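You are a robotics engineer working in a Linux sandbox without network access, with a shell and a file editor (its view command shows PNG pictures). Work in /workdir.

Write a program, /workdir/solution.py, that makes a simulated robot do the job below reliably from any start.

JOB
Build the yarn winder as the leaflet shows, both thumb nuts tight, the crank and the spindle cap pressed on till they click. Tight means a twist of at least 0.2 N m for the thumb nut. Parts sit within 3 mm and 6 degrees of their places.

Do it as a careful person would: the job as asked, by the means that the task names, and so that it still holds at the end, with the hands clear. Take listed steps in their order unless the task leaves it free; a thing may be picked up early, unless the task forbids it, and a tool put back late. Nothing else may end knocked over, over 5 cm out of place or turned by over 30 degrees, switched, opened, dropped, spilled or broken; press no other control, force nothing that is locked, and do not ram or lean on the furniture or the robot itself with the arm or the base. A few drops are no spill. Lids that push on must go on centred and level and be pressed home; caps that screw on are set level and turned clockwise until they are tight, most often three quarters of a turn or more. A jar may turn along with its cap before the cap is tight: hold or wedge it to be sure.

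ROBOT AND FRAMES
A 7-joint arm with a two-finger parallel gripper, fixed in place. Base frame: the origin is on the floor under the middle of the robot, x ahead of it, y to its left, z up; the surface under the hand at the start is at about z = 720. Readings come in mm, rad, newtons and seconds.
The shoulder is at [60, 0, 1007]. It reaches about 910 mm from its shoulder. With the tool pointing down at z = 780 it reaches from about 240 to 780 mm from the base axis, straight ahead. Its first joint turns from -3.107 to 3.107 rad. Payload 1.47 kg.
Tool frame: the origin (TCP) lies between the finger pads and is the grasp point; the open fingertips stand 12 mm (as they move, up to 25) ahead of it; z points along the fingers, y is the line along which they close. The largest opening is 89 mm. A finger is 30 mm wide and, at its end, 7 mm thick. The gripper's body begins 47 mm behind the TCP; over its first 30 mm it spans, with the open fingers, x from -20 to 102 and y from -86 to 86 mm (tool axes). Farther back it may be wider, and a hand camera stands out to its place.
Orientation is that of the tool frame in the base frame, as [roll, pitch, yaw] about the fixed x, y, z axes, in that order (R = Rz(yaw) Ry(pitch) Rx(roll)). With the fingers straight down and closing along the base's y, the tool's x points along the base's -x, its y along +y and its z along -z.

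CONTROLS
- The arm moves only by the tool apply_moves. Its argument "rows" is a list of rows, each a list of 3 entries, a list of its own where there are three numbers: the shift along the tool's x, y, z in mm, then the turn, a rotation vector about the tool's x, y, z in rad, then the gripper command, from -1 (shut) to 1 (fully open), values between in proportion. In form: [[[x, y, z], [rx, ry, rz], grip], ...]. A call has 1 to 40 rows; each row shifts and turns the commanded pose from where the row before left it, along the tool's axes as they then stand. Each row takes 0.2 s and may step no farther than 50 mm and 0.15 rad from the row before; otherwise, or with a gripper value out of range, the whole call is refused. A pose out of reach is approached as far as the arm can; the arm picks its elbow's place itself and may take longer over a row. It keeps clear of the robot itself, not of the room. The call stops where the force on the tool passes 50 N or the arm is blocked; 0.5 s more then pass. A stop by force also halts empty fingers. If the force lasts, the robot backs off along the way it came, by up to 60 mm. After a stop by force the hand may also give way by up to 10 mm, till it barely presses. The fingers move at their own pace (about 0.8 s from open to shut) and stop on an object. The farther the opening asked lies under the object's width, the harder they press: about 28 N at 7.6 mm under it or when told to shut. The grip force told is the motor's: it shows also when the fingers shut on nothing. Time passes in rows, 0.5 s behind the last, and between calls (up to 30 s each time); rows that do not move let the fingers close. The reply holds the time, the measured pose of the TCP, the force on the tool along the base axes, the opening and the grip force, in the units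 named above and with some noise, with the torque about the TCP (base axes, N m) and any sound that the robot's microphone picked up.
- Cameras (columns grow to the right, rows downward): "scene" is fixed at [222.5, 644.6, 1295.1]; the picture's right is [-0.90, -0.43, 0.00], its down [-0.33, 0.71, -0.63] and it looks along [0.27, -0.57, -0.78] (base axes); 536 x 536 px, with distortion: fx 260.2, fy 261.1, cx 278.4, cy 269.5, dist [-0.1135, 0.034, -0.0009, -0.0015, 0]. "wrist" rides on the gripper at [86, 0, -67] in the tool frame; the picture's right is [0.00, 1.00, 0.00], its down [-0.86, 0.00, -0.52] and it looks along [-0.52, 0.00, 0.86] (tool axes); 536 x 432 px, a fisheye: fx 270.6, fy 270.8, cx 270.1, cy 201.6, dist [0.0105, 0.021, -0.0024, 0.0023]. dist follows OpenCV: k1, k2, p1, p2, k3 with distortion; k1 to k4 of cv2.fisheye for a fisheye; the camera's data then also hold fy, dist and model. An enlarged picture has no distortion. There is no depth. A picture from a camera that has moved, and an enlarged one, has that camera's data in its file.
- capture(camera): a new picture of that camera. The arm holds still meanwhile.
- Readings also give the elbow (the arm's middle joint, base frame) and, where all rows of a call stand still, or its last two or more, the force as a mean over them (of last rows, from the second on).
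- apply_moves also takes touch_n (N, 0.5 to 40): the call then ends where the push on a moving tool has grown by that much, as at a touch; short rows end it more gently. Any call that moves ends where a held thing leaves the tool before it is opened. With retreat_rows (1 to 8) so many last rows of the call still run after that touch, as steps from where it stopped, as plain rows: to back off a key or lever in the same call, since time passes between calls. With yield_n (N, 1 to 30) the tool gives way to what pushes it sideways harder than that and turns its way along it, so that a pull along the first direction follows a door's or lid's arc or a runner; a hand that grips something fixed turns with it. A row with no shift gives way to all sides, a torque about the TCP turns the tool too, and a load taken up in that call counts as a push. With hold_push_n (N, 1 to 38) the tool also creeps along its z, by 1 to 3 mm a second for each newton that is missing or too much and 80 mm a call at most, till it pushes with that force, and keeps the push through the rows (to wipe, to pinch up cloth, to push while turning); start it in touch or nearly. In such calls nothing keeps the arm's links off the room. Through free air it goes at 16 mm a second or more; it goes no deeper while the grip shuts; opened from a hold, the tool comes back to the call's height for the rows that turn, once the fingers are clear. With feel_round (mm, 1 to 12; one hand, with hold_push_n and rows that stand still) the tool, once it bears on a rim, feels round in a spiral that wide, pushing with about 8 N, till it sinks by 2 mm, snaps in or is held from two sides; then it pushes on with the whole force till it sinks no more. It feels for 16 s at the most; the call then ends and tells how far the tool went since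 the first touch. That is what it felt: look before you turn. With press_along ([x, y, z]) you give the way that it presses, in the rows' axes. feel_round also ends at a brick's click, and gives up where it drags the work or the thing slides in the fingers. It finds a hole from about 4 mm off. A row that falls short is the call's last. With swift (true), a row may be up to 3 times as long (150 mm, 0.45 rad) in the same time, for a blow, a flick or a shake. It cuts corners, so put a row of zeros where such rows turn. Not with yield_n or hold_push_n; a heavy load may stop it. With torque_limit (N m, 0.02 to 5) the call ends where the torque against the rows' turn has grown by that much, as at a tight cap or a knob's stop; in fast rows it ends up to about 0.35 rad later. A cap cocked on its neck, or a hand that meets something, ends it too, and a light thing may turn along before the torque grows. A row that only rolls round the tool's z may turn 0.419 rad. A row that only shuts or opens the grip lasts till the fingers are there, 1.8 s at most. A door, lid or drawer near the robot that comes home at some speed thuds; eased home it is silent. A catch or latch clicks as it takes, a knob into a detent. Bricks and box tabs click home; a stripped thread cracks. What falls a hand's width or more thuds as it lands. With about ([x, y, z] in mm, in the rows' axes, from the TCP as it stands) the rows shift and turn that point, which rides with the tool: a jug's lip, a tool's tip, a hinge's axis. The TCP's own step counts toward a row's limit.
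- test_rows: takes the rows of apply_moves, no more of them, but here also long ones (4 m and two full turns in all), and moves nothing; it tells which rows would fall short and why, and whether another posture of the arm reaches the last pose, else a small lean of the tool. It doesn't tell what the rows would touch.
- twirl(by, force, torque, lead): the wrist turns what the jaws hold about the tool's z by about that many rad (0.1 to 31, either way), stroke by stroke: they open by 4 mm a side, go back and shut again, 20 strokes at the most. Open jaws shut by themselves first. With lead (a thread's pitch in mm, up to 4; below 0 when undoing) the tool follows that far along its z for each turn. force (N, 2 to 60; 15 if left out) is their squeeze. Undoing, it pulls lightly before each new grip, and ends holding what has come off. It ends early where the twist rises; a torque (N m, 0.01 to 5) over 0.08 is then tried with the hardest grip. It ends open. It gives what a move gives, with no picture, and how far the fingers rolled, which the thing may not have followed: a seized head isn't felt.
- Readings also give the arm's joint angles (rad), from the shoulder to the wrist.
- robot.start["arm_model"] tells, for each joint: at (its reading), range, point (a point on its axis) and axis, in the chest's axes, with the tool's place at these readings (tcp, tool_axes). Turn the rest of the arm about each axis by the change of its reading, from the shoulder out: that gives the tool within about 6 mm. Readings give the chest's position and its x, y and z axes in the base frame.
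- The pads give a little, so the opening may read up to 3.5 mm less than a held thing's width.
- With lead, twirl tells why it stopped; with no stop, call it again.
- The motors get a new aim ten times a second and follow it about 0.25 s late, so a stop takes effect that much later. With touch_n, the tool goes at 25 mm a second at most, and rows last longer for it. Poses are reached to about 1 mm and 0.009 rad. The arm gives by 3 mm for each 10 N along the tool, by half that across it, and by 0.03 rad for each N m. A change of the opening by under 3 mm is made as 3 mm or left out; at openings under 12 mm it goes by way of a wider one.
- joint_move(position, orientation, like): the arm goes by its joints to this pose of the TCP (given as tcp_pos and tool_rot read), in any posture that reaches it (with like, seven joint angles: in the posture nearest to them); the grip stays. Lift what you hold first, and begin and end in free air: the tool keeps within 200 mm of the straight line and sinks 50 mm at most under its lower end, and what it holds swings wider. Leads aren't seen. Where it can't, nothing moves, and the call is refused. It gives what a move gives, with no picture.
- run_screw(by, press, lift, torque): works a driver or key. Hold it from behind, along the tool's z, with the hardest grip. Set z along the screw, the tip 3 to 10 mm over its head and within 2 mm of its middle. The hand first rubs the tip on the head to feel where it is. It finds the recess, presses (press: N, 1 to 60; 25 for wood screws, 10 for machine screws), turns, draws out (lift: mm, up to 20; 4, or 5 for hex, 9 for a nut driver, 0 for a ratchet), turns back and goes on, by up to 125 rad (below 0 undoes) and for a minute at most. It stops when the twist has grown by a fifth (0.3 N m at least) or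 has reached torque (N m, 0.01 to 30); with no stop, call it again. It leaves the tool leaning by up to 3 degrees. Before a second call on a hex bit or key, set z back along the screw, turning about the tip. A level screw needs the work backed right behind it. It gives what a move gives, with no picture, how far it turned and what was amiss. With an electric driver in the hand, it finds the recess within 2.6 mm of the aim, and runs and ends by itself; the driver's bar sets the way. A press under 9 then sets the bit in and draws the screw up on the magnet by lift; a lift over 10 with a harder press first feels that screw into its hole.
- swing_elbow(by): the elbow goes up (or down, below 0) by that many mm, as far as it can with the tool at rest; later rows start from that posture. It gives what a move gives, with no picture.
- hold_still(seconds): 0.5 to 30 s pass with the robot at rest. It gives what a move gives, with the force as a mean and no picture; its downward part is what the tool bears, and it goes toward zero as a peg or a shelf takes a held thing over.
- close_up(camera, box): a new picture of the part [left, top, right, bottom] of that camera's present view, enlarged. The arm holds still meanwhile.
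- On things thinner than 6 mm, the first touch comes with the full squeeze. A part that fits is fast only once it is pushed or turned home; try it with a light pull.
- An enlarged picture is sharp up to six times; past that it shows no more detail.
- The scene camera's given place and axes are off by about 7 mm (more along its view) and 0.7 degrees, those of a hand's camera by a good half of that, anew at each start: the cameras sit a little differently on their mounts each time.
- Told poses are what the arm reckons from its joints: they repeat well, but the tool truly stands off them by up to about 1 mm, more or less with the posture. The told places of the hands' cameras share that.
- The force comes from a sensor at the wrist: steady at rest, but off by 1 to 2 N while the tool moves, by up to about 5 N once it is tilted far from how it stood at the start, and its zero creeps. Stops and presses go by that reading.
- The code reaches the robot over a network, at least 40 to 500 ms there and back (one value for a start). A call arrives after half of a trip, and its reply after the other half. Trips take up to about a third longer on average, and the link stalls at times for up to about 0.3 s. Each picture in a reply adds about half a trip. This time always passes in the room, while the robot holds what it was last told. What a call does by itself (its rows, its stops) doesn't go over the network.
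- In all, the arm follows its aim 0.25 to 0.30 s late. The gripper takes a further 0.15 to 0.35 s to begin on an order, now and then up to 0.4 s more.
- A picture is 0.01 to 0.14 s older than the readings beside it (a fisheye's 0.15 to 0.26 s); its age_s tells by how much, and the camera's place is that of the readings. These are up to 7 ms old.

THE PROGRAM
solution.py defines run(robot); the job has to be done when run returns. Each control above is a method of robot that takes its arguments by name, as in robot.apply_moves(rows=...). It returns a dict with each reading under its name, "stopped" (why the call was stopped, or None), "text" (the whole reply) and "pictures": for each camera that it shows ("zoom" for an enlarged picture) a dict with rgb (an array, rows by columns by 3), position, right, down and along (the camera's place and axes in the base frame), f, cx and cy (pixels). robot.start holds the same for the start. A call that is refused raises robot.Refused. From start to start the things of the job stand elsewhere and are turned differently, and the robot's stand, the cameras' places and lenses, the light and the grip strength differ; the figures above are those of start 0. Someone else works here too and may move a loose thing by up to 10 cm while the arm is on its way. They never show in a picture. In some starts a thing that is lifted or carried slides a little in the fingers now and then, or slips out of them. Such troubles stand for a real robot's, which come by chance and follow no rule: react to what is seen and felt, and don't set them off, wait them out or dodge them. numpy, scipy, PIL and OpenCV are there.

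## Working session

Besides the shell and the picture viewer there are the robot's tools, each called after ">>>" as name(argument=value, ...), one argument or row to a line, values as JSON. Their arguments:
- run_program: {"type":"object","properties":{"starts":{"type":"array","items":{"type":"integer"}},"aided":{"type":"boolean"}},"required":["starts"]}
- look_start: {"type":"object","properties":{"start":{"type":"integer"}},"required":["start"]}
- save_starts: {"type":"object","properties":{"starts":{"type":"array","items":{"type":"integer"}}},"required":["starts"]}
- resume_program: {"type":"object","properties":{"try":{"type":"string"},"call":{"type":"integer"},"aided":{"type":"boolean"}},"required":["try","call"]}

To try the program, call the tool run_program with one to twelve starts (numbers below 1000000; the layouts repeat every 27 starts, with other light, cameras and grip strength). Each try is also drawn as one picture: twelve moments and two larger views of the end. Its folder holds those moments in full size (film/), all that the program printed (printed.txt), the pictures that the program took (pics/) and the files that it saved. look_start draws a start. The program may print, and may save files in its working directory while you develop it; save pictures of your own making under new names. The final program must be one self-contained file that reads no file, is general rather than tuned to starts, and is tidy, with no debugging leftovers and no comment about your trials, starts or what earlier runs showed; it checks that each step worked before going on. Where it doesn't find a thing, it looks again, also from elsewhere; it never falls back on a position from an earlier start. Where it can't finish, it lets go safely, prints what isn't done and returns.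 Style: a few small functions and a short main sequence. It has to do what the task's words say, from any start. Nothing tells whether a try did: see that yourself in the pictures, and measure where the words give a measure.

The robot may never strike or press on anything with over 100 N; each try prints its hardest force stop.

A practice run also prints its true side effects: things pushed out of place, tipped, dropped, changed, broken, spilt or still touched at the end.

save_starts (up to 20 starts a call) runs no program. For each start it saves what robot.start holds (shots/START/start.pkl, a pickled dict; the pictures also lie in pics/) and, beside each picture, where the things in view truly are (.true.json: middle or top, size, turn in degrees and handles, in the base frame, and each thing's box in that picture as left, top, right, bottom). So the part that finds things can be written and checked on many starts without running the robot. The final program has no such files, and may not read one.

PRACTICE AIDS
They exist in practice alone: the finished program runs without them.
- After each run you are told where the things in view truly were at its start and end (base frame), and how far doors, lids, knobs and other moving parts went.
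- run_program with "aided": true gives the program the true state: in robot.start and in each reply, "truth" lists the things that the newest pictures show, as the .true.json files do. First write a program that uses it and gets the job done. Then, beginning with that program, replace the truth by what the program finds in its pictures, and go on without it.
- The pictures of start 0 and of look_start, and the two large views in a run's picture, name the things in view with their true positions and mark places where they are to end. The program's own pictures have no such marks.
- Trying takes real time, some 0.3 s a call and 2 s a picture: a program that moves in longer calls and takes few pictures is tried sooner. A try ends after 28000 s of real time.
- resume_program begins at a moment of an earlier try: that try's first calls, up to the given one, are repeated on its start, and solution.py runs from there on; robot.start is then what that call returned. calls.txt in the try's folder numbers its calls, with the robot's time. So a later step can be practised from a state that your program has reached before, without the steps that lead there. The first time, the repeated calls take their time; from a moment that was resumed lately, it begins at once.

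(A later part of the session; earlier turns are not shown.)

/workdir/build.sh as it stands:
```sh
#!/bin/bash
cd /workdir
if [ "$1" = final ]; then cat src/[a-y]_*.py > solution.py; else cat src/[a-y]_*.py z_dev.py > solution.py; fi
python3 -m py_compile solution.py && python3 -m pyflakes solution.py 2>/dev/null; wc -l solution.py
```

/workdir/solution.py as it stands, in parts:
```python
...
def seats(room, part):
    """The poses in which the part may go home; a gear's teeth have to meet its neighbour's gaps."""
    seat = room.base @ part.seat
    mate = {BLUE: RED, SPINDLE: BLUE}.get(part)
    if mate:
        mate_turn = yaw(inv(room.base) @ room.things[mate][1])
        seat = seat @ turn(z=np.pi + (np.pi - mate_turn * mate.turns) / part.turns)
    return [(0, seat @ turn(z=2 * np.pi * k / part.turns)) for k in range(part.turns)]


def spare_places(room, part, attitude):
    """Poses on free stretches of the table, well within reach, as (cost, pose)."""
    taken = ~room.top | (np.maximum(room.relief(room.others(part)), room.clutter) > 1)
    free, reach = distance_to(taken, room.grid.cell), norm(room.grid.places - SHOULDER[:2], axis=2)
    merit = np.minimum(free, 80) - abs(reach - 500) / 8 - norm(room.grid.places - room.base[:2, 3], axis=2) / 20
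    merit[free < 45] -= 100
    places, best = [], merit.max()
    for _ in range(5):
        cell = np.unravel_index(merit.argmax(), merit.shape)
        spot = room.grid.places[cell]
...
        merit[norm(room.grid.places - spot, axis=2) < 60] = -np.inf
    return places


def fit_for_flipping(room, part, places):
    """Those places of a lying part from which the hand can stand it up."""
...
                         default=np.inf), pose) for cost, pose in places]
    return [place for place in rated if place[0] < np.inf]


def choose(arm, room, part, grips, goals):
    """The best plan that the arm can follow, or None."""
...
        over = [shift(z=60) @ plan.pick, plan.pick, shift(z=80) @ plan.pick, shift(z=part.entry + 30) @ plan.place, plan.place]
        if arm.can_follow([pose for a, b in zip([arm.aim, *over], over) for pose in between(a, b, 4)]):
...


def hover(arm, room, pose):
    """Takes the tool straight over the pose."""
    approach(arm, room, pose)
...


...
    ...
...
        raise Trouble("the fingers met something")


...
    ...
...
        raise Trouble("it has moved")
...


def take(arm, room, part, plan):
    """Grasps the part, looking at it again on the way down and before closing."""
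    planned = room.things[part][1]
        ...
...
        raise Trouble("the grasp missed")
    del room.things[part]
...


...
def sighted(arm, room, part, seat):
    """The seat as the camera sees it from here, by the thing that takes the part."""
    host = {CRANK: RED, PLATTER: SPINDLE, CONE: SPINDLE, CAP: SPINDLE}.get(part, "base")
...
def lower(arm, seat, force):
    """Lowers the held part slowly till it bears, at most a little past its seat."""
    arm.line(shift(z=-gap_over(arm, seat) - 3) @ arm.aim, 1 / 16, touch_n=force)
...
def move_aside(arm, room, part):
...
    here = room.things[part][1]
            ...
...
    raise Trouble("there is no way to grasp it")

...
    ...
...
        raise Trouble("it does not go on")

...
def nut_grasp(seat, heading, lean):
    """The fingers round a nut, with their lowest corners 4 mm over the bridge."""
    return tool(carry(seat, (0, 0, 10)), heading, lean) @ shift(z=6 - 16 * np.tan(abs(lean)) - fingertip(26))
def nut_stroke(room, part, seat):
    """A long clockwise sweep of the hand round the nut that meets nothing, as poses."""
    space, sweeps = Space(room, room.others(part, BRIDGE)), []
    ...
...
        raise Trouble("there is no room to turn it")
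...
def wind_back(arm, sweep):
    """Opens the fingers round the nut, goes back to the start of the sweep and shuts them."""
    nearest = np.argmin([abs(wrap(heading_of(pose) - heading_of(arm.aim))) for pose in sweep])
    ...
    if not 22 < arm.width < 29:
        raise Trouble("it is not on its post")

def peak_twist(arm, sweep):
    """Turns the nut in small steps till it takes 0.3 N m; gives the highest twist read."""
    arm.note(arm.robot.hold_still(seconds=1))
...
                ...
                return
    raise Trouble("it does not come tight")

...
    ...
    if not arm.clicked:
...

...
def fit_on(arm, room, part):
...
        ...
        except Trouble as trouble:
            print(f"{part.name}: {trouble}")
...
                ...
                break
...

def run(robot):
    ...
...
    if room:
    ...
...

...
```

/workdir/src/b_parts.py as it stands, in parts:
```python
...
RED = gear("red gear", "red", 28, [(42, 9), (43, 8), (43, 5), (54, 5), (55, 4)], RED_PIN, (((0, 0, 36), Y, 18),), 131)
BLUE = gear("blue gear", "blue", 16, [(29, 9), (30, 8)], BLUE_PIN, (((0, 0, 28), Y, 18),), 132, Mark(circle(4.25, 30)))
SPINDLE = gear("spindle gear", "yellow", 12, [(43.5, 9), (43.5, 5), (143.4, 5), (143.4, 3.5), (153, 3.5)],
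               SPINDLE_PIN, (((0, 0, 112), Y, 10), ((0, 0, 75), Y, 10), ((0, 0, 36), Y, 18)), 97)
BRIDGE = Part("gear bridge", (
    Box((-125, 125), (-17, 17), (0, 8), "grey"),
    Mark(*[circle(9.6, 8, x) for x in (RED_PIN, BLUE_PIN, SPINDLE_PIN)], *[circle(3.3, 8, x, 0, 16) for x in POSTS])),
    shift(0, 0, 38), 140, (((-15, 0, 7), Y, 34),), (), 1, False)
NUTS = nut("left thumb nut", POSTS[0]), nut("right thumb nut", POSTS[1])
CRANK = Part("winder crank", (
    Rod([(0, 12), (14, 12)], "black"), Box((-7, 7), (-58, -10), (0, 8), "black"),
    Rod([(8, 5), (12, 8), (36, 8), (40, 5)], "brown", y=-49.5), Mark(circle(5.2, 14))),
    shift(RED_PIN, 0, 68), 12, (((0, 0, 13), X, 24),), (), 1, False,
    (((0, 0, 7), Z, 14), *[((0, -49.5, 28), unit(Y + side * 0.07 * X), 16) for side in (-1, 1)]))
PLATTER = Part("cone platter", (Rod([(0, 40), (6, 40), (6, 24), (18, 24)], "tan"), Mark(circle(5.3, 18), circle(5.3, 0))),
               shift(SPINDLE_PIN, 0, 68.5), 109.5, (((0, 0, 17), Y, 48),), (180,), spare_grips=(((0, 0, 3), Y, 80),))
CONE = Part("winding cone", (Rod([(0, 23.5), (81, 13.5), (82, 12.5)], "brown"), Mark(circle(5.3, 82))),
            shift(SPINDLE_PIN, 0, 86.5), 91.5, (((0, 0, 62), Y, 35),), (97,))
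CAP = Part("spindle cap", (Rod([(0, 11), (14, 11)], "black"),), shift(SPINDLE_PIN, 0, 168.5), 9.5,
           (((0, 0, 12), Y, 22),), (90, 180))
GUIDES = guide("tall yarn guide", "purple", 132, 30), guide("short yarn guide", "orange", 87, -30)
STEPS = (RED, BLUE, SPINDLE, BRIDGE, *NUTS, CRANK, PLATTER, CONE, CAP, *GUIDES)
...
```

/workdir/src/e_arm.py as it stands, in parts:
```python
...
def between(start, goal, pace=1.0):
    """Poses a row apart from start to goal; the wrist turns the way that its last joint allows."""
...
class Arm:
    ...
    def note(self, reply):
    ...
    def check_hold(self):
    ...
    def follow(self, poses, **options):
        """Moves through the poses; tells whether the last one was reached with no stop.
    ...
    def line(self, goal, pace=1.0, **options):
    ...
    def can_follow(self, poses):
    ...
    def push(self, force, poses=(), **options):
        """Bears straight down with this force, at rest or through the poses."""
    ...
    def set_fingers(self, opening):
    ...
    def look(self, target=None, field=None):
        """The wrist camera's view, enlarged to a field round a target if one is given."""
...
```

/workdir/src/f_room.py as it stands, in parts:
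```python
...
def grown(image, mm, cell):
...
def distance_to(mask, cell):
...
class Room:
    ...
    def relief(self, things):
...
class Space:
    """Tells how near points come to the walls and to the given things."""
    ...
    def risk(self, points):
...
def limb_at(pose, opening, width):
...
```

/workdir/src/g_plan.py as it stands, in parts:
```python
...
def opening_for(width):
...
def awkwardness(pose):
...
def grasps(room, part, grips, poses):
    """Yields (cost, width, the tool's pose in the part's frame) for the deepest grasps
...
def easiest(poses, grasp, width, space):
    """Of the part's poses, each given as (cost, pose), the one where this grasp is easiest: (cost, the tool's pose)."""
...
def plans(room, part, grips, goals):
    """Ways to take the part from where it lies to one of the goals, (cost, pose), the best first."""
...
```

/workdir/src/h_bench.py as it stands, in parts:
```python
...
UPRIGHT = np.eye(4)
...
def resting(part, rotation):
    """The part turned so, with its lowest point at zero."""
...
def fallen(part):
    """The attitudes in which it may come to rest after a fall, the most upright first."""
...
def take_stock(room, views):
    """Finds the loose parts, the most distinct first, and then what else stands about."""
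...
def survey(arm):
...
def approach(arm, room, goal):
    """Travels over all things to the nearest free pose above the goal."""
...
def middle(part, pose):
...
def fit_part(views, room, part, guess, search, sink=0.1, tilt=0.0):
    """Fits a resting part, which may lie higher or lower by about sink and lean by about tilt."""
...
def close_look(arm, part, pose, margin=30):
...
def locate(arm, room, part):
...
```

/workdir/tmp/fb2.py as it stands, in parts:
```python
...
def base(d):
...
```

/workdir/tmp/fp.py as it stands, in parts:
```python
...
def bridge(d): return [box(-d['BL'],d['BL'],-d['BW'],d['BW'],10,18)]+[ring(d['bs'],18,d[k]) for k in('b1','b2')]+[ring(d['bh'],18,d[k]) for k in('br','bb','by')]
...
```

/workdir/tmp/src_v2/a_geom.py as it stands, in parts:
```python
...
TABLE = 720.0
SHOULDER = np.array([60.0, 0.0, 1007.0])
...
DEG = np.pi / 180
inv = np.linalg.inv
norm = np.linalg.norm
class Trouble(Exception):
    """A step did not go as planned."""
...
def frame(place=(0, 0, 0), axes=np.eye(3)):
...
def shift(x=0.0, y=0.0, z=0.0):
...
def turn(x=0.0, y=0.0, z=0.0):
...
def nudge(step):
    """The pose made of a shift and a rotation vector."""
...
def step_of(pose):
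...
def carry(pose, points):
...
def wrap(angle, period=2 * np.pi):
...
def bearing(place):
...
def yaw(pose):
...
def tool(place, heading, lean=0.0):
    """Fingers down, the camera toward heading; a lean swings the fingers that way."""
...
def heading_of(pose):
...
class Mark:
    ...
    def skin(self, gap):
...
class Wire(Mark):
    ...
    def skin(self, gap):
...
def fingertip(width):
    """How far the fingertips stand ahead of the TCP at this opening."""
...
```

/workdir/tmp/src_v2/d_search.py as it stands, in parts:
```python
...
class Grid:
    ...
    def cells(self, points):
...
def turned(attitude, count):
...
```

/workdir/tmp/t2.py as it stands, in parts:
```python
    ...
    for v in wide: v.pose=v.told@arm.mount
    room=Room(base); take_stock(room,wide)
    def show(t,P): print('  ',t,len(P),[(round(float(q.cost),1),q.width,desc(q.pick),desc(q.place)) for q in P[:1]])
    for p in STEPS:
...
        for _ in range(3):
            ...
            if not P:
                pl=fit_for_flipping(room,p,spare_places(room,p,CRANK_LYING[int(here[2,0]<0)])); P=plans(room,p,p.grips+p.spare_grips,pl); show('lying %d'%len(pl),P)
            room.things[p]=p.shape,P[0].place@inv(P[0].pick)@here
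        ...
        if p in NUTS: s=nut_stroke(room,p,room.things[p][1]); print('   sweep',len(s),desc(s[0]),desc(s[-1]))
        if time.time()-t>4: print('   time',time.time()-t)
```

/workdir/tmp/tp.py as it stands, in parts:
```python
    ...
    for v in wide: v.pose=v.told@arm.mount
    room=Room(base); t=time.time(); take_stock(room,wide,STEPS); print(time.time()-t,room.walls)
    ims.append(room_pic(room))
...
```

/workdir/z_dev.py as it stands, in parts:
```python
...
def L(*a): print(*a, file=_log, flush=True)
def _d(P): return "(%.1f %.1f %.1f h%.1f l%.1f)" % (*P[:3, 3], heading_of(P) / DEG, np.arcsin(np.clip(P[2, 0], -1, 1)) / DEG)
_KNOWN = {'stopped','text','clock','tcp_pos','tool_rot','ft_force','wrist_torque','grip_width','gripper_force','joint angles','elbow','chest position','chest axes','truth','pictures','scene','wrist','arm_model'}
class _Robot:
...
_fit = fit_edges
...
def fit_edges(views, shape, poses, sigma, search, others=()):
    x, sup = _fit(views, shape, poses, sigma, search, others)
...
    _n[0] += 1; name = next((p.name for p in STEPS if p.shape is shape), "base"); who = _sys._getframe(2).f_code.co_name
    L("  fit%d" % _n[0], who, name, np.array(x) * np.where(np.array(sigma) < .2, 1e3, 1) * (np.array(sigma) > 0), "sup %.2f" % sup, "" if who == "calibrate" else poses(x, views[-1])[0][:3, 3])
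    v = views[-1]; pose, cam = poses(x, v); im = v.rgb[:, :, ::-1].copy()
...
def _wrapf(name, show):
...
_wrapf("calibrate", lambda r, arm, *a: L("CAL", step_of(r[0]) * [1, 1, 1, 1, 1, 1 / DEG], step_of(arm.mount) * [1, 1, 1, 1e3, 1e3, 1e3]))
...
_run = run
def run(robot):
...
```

```bash
cd /workdir; cat > src/i_job.py <<'E'


# ---------------------------------------------------------------- handling parts

def seats(room, part):
    """The poses in which the part may go home; a gear's teeth have to meet its neighbour's gaps."""
    seat = room.base @ part.seat
    mate = {BLUE: RED, SPINDLE: BLUE}.get(part)
    if mate:
        mate_turn = yaw(inv(room.base) @ room.things[mate][1])
        seat = seat @ turn(z=np.pi + (np.pi - mate_turn * mate.turns) / part.turns)
    return [(0, seat @ turn(z=2 * np.pi * k / part.turns)) for k in range(part.turns)]


def spare_places(room, part, attitude):
    """Poses on free stretches of the table, well within reach, as (cost, pose)."""
    taken = ~room.top | (np.maximum(room.relief(room.others(part)), room.clutter) > 1)
    free, reach = distance_to(taken, room.grid.cell), norm(room.grid.places - SHOULDER[:2], axis=2)
    merit = np.minimum(free, 80) - abs(reach - 500) / 8 - norm(room.grid.places - room.base[:2, 3], axis=2) / 20
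    merit[free < 45] -= 100
    places, best = [], merit.max()
    for _ in range(5):
        cell = np.unravel_index(merit.argmax(), merit.shape)
        spot = room.grid.places[cell]
        ways = [shift(*spot - middle(part, way)[0][:2], TABLE) @ way for way in turned(attitude, 24)]
        places += [((best - merit[cell]) / 20, way) for way in ways
                   if middle(part, way)[1] < 100 or not grown(taken.astype(np.uint8), 6, room.grid.cell)[
                       room.grid.cells(carry(way, skin(part.shape, 4)))].any()]
        merit[norm(room.grid.places - spot, axis=2) < 60] = -np.inf
    return places


def fit_for_flipping(room, part, places):
    """Those places of a lying part from which the hand can stand it up."""
    space, lying = Space(room, room.others(part)), places[0][1]
    flips = sorted(grasps(room, part, part.grips + part.spare_grips, (lying, shift(*lying[:2, 3], TABLE))),
                   key=lambda option: option[0])[:12]
    rated = [(cost + min([more + easiest([(0, pose)], grasp, width, space)[0] for more, width, grasp in flips],
                         default=np.inf), pose) for cost, pose in places]
    return [place for place in rated if place[0] < np.inf]


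def choose(arm, room, part, grips, goals):
    """The best plan that the arm can follow, or None."""
    for plan in plans(room, part, grips, goals) if goals else ():
        over = [shift(z=60) @ plan.pick, plan.pick, shift(z=80) @ plan.pick, shift(z=part.entry + 30) @ plan.place, plan.place]
        if arm.can_follow([pose for a, b in zip([arm.aim, *over], over) for pose in between(a, b, 4)]):
            return plan
    return None


def hover(arm, room, pose):
    """Takes the tool straight over the pose."""
    approach(arm, room, pose)
    arm.line(frame((*pose[:2, 3], arm.aim[2, 3]), pose[:3, :3]))


def reach_down(arm, room, pose):
    hover(arm, room, pose)
    if not arm.line(pose, 1 / 12, touch_n=6) and arm.pose[2, 3] > pose[2, 3] + 2:
        raise Trouble("the fingers met something")


def still_there(arm, room, part, pose, within):
    again, support = fit_part([close_look(arm, part, pose)], room, part, pose, 3)
    if support < 0.25 or norm(middle(part, again)[0] - middle(part, pose)[0]) > within:
        raise Trouble("it has moved")
    return again


def take(arm, room, part, plan):
    """Grasps the part, looking at it again on the way down and before closing."""
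    planned = room.things[part][1]
    arm.set_fingers(opening_for(plan.width))
    approach(arm, room, plan.pick @ shift(z=-75))
    pose = still_there(arm, room, part, planned, 5)
    reach_down(arm, room, pose @ inv(planned) @ plan.pick)
    pose = still_there(arm, room, part, pose, 2)
    room.handled.add(part)
    arm.set_fingers(0)
    if not -5 < arm.width - plan.width < 3:
        arm.set_fingers(opening_for(plan.width))
        raise Trouble("the grasp missed")
    del room.things[part]
    held = inv(arm.pose) @ pose
    arm.part, arm.part_width = part, arm.width
    arm.held = shift(y=(inv(plan.pick) @ planned)[1, 3] - held[1, 3]) @ held


def measure_held(arm, room):
    """Fits the part as it sits between the pads, where it may have slid down or swung."""
    part, pads = arm.part, shift(z=15)
    view = close_look(arm, part, shift(z=-4) @ arm.pose @ arm.held, 38)

    def fit(held, search):
        poses = lambda x, view: (arm.pose @ pads @ nudge(x) @ inv(pads) @ held, view.pose)
        sigma = [1.5, 0.3, 1.5, 0.004, 0.03, 0.003 if part.round else 0.01]
        x, support = fit_edges([view], part.shape, poses, sigma, search, room.others())
        return pads @ nudge(x) @ inv(pads) @ held, support

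    down = -arm.pose[2, :3] * (1, 0, 1)
    fits = [(*fit(shift(*slide * down) @ arm.held, 4), slide) for slide in (0, 4, 8, 12)]
    held, support = fit(max(fits, key=lambda entry: entry[1] - entry[2] / 200)[0], 3)
    if support > 0.3:
        arm.held = held


def sighted(arm, room, part, seat):
    """The seat as the camera sees it from here, by the thing that takes the part."""
    host = {CRANK: RED, PLATTER: SPINDLE, CONE: SPINDLE, CAP: SPINDLE}.get(part, "base")
    shape, pose = room.things[host]
    if host != "base":
        pose = frame((room.base @ host.seat)[:3, 3], turn(z=yaw(pose))[:3, :3])
    view = arm.look(carry(seat, (0, 0, part.entry if part is not BRIDGE else 0)), 130)
    others = [*room.others(host), (part.shape, arm.pose @ arm.held)]
    x, support = fit_edges([view], shape, lambda x, view: (shift(*x) @ pose, view.pose), [0.7, 0.7, 0.3], 0, others)
    return shift(*x[:2]) @ seat if support > 0.3 else seat


def let_go(arm, room):
    part, arm.part = arm.part, None
    room.things[part] = part.shape, arm.pose @ arm.held
    arm.set_fingers(arm.width + 15)
    approach(arm, room, arm.aim)


def gap_over(arm, seat):
    return (arm.pose @ arm.held)[2, 3] - seat[2, 3]


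def lower(arm, seat, force):
    """Lowers the held part slowly till it bears, at most a little past its seat."""
    arm.line(shift(z=-gap_over(arm, seat) - 3) @ arm.aim, 1 / 16, touch_n=force)


def set_down(arm, room, place):
    part = arm.part
    approach(arm, room, place @ inv(arm.held))
    measure_held(arm, room)
    hover(arm, room, place @ inv(arm.held))
    lower(arm, place, 4)
    let_go(arm, room)
    room.things[part] = part.shape, place


def move_aside(arm, room, part):
    """Sets the part down in a free place: upright, or else a step nearer to upright."""
    here = room.things[part][1]
    lying = [way for way in fallen(part) if abs(way[2, 2]) < 0.9]
    tipping = [resting(part, turn(y=tilt * DEG)) for tilt in {RED: [30], BLUE: [30], PLATTER: [70]}.get(part, [])]
    for attitude in [UPRIGHT] * (part not in GUIDES) + tipping + lying:
        places = spare_places(room, part, attitude)
        if abs(attitude[2, 2]) < 0.2 and places:
            places = fit_for_flipping(room, part, places)
        plan = choose(arm, room, part, part.grips + part.spare_grips, places)
        if plan:
            take(arm, room, part, plan)
            return set_down(arm, room, plan.place @ inv(plan.pick) @ here)
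    raise Trouble("there is no way to grasp it")


def rock(arm, seat, angle):
    """Turns the held gear to and fro under a light push, so that its teeth find the gaps."""
    angles = np.r_[np.linspace(0, angle, 6), np.linspace(angle, -angle, 12)]
    arm.push(3, [seat @ turn(z=swing) @ inv(seat) @ arm.aim for swing in angles])


def slide_on(arm, room, seat):
    """Takes the held part down to its seat, or a nut to the start of its thread, feeling for the way."""
    part = arm.part
    enough = 7.5 if part in NUTS else 1.5
    for _ in range(5):
        lower(arm, seat, 8)
        if gap_over(arm, seat) > enough:
            measure_held(arm, room)
        if gap_over(arm, seat) < enough:
            break
        if part in (BLUE, SPINDLE) and 5 < gap_over(arm, seat) < 12:
            rock(arm, seat, np.pi / part.turns)
        else:
            arm.push(10, feel_round=3)
        if gap_over(arm, seat) < (4 if part in (CRANK, CAP) else enough):
            break
    if gap_over(arm, seat) > max(enough, 4):
        raise Trouble("it does not go on")


def put_on(arm, room, part, plan):
    seat = plan.place @ inv(plan.pick) @ room.things[part][1]
    take(arm, room, part, plan)
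    approach(arm, room, shift(z=part.entry + 12) @ seat @ inv(arm.held))
    measure_held(arm, room)
    seat = sighted(arm, room, part, seat)
    hover(arm, room, shift(z=part.entry + 12) @ seat @ inv(arm.held))
    arm.clicked = False
    slide_on(arm, room, seat)
    if part in (CRANK, CAP) and not arm.clicked:
        arm.push(16)
    height = max(gap_over(arm, seat), 0) if part in NUTS else 0
    let_go(arm, room)
    room.things[part] = part.shape, shift(z=height) @ seat


# ---------------------------------------------------------------- fastening

def nut_grasp(seat, heading, lean):
    """The fingers round a nut, with their lowest corners 4 mm over the bridge."""
    return tool(carry(seat, (0, 0, 10)), heading, lean) @ shift(z=6 - 16 * np.tan(abs(lean)) - fingertip(26))


def nut_stroke(room, part, seat):
    """A long clockwise sweep of the hand round the nut that meets nothing, as poses."""
    space, sweeps = Space(room, room.others(part, BRIDGE)), []
    for lean in (0, -10, 10, -15, 15):
        poses = [nut_grasp(seat, bearing(seat[:3, 3]) + swing, lean * DEG) for swing in np.arange(2.8, -2.8, -0.1)]
        risks = [space.risk(limb_at(pose, 36, 26)) if awkwardness(pose) < np.inf else np.inf for pose in poses]
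        for first, count in product(range(len(poses)), range(6, 25)):
            if first + count <= len(poses):
                cost = 40 / count + max(risks[first:first + count]) + abs(lean) / 10 + abs(first + count / 2 - 28) / 100
                sweeps.append((cost, poses[first:first + count]))
    cost, sweep = min(sweeps, key=lambda entry: entry[0])
    if cost == np.inf:
        raise Trouble("there is no room to turn it")
    return sweep


def wind_back(arm, sweep):
    """Opens the fingers round the nut, goes back to the start of the sweep and shuts them."""
    nearest = np.argmin([abs(wrap(heading_of(pose) - heading_of(arm.aim))) for pose in sweep])
    arm.set_fingers(36)
    arm.follow(sweep[nearest::-1])
    arm.set_fingers(0)
    if not 22 < arm.width < 29:
        raise Trouble("it is not on its post")


def peak_twist(arm, sweep):
    """Turns the nut in small steps till it takes 0.3 N m; gives the highest twist read."""
    arm.note(arm.robot.hold_still(seconds=1))
    zero, peak = arm.reply["wrist_torque"][2], 0.0
    for count, pose in enumerate(pose for a, b in zip(sweep, sweep[1:9]) for pose in between(a, b, 0.4)):
        arm.follow([pose])
        peak = max(peak, arm.reply["wrist_torque"][2] - zero)
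        if peak >= 0.3 or count > 6 and peak < 0.06:
            break
    return peak


def screw_down(arm, room, part):
    sweep = nut_stroke(room, part, frame((*room.things[part][1][:2, 3], TABLE + part.seat[2, 3])))
    sinking, peaks = [shift(z=-0.8 * k / len(sweep)) @ pose for k, pose in enumerate(sweep)], []
    arm.set_fingers(36)
    reach_down(arm, room, sweep[len(sweep) // 2])
    for _ in range(700 // len(sweep)):
        wind_back(arm, sweep)
        if not arm.follow(sinking, torque_limit=0.17):
            wind_back(arm, sweep)
            peaks.append(peak_twist(arm, sweep))
            if max(peaks) > 0.27 or sum(peak > 0.22 for peak in peaks) > 2:
                arm.set_fingers(36)
                room.things[part] = part.shape, frame((*room.things[part][1][:2, 3], TABLE + part.seat[2, 3]))
                return
    raise Trouble("it does not come tight")


def press_home(arm, room, part):
    """Presses on the part's top with the shut fingers till it clicks."""
    top = carry(room.things[part][1], (0, 0, 14 if part is CRANK else 18))
    arm.set_fingers(0)
    pose = tool(top + (fingertip(0) + 5) * Z, yaw(room.base) + np.pi / 2)
    reach_down(arm, room, pose)
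    arm.line(shift(z=-12) @ pose, 1 / 16, touch_n=4)
    for force in (20, 28, 36):
        if not arm.clicked:
            arm.push(force)
    if not arm.clicked:
        raise Trouble("it does not click")


# ---------------------------------------------------------------- the job

def height_on_seat(room, part):
    """How far the part stands over its seat, if it is in line with it and rightly turned."""
    miss = inv(room.base @ part.seat) @ room.things[part][1]
    askew = abs(wrap(yaw(miss), 2 * np.pi / part.turns)) if part.turns < 3 else 0
    return miss[2, 3] if norm(miss[:2, 3]) < 2.7 and miss[2, 2] > 0.99 and askew < 5 * DEG else np.inf


def make_safe(arm, room):
    """Puts down whatever the hand holds, and lifts the hand clear."""
    part = arm.part
    try:
        arm.check_hold()
        if part:
            space, attitudes = Space(room, room.others()), sorted(fallen(part), key=lambda way: -way[2, :3] @ (arm.pose @ arm.held)[2, :3])
            cost, pose = easiest(spare_places(room, part, attitudes[0]), inv(arm.held), arm.part_width, space)
            set_down(arm, room, pose @ arm.held) if cost < np.inf else let_go(arm, room)
    except Slipped:
        arm.part = None
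        room.things[part] = part.shape, shift(*(arm.pose @ arm.held)[:2, 3], TABLE)
    arm.set_fingers(max(arm.opening, arm.width + 8))
    approach(arm, room, shift(z=30) @ arm.aim)


def fit_on(arm, room, part):
    """Looks where the part is and takes it a stage on, till it is seen to be home and is fast."""
    tight, troubles = False, []
    for _ in range(12):
        try:
            locate(arm, room, part)
            height = height_on_seat(room, part)
            if part in NUTS and height < 8.5 and not (tight and height < 2):
                screw_down(arm, room, part)
                tight = True
            elif part in (CRANK, CAP) and height < 6 and not arm.clicked:
                press_home(arm, room, part)
            elif abs(height) < 2.5:
                return
            elif plan := choose(arm, room, part, part.grips, seats(room, part)):
                put_on(arm, room, part, plan)
            else:
                move_aside(arm, room, part)
        except Trouble as trouble:
            print(f"{part.name}: {trouble}")
            troubles.append(str(trouble))
            make_safe(arm, room)
            if troubles.count(str(trouble)) > 3:
                break
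    raise Trouble(f"the {part.name} could not be fitted")


def run(robot):
    arm, room, left = Arm(robot), None, list(STEPS)
    try:
        room = survey(arm)
        while left:
            fit_on(arm, room, left[0])
            left.pop(0)
    except (Trouble, robot.Refused) as trouble:
        print(f"Stopped: {trouble}. Not done: {', '.join(part.name for part in left)}.")
    if room:
        make_safe(arm, room)
        approach(arm, room, shift(z=80) @ arm.aim)
    if not left:
        print("The yarn winder is built.")
E
python3 - <<'E'
s=open('/workdir/z_dev.py').read()
s=s.replace('''                if "hold_push_n" in kw: L("TEXT", repr(rep["text"]))''','')
s=s.replace('''_run = run''','''_wrapf("peak_twist", lambda r, *a: L("PEAK %.2f" % r))
_wrapf("nut_stroke", lambda r, *a: L("SWEEP", len(r), _d(r[0]), _d(r[-1])))
_wrapf("height_on_seat", lambda r, room, part: L("AT", part.name, "%.1f" % r, (inv(room.base) @ room.things[part][1])[:3, 3], "tilt %.0f" % (np.arccos(np.clip(room.things[part][1][2, 2], -1, 1)) / DEG)))
_wrapf("lower", lambda r, arm, seat, f: L("GAP", arm.part.name, (inv(seat) @ arm.pose @ arm.held)[:3, 3]))
_wrapf("identify", lambda r, arm, room, part, g: L("IDENT", part.name, g[:3, 3], r[0] is not None and (r[0][:3, 3], r[0][2, 2]), r[1]))
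_mh = measure_held
def measure_held(arm, room):
    h = arm.held; _mh(arm, room); L("HELD", arm.part.name, step_of(shift(z=-15) @ arm.held @ inv(h) @ shift(z=15)) * [1, 1, 1, 1e3, 1e3, 1e3])
_run = run''')
s=s.replace('''    x, sup = _fit(views, shape, poses, sigma, search, others)
''','''    x, sup = _fit(views, shape, poses, sigma, search, others)
    if _sys._getframe(2).f_code.co_name in ("<genexpr>", "<listcomp>") or _sys._getframe(1).f_code.co_name == "fit" and search == 4: return x, sup
''')
s=s.replace("who = _sys._getframe(1).f_code.co_name\n    L(","who = _sys._getframe(2).f_code.co_name\n    L(")
open('/workdir/z_dev.py','w').write(s)
s=open('/workdir/tmp/t2.py').read()
s=s.replace('take_stock(room,wide,STEPS)','take_stock(room,wide)').replace("frame((0,0,here[2,3]-TABLE),here[:3,:3]))); P=","CRANK_LYING[int(here[2,0]<0)])); P=").replace("t=time.time(); print(p.name)","t=time.time(); print(p.name[:9],end='')").replace("time.time()-t>3","time.time()-t>4")
open('/workdir/tmp/t2.py','w').write(s)
E
./build.sh; python3 tmp/t2.py 2>&1 | tr -d "'"
```

```text
1602 solution.py
red gear   seat 6 [(3.3, 18, (402 323 763 h64 l0), (406 464 788 h58 l0))]
blue gear   seat 6 [(3.7, 18, (290 553 758 h67 l0), (454 417 783 h56 l0))]
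spindle g   seat 6 [(2.2, 10, (664 315 839 h30 l0), (484 387 864 h45 l-0))]
gear brid   seat 6 [(7.8, 34, (234 330 754 h-50 l0), (426 444 782 h135 l0))]
left thum   seat 6 [(3.8, 26, (254 497 746 h75 l0), (364 507 792 h60 l0))]
   sweep 24 (364 507 795 h128 l0) (364 507 795 h-4 l0)
right thu   seat 6 [(9.0, 26, (514 497 746 h-150 l0), (523 340 792 h105 l0))]
   sweep 22 (525 353 798 h14 l-15) (518 346 798 h-106 l-15)
winder cr   seat 0 []
   up 0 []
   lying 45 6 [(23.5, 14, (356 618 748 h140 l4), (285 427 748 h75 l4))]
   seat 0 []
   up 1 [(22.4, 16, (244 388 750 h-15 l52), (298 424 756 h79 l-40))]
   seat 6 [(4.2, 24, (246 415 746 h165 l-0), (406 464 814 h45 l-0))]
cone plat   seat 6 [(16.5, 48, (466 179 756 h-60 l40), (478 390 824 h-30 l40))]
winding c   seat 6 [(3.1, 35, (584 429 793 h60 l0), (484 387 880 h45 l-0))]
spindle c   seat 6 [(3.8, 22, (694 185 746 h15 l0), (484 387 915 h45 l-0))]
tall yarn   seat 6 [(2.9, 5, (615 107 861 h102 l0), (575 339 859 h45 l-0))]
short yar   seat 6 [(2.8, 5, (556 95 816 h-78 l0), (533 296 814 h45 l-0))]
red gear   seat 6 [(3.0, 18, (370 329 763 h51 l0), (549 327 788 h84 l-0))]
blue gear   seat 6 [(4.4, 18, (488 432 758 h135 l0), (599 268 783 h-56 l0))]
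spindle g   seat 6 [(6.4, 10, (852 139 838 h-0 l30), (624 240 863 h75 l30))]
gear brid   seat 6 [(8.1, 34, (431 126 754 h130 l0), (568 301 783 h135 l-0))]
left thum   seat 6 [(8.0, 26, (614 439 746 h-120 l0), (510 368 792 h45 l-0))]
   sweep 24 (505 363 795 h108 l0) (505 363 795 h-24 l0)
right thu   seat 6 [(6.2, 26, (633 357 746 h45 l0), (664 196 792 h105 l-0))]
   sweep 17 (667 208 798 h2 l-15) (661 202 798 h-90 l-15)
winder cr   seat 0 []
   up 0 []
   lying 49 6 [(23.5, 14, (484 227 748 h-50 l4), (556 143 748 h30 l4))]
   seat 0 []
   up 4 [(22.4, 16, (499 147 747 h-60 l62), (551 118 759 h4 l-30))]
   seat 6 [(3.9, 24, (531 166 746 h90 l0), (548 321 815 h45 l-0))]
cone plat   seat 6 [(17.0, 48, (630 61 756 h-60 l40), (625 237 824 h90 l40))]
winding c   seat 6 [(4.5, 35, (797 223 788 h15 l20), (623 242 875 h30 l20))]
spindle c   seat 6 [(6.9, 22, (802 61 750 h-0 l10), (623 242 918 h30 l10))]
tall yarn   seat 6 [(2.6, 5, (672 -49 861 h-48 l0), (716 195 859 h45 l-0))]
short yar   seat 6 [(2.4, 5, (627 -89 816 h-48 l0), (674 152 814 h45 l-0))]
```

```bash
cd /workdir && wc -l src/*.py && cat build.sh lg.sh
```

```text
  217 src/a_geom.py
   75 src/b_parts.py
  135 src/c_vision.py
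  121 src/d_search.py
  155 src/e_arm.py
  139 src/f_room.py
   92 src/g_plan.py
  260 src/h_bench.py
  345 src/i_job.py
 1539 total
#!/bin/bash
cd /workdir
if [ "$1" = final ]; then cat src/[a-y]_*.py > solution.py; else cat src/[a-y]_*.py z_dev.py > solution.py; fi
python3 -m py_compile solution.py && python3 -m pyflakes solution.py 2>/dev/null; wc -l solution.py
#!/bin/bash
# lg.sh run pattern before after
sed -E "s/; the commanded pose.*//; s/\{'stopped in row[^}]*\}//; s/\('q', //; s/ apply / /; s/the force on the tool changed by as much as was asked/TOUCH/; s/fit_resting/rest/" /workdir/runs/$1*/log.txt | grep -v " test " | grep -E -B${3:-0} -A${4:-0} "$2" | cut -c1-${5:-190}
```

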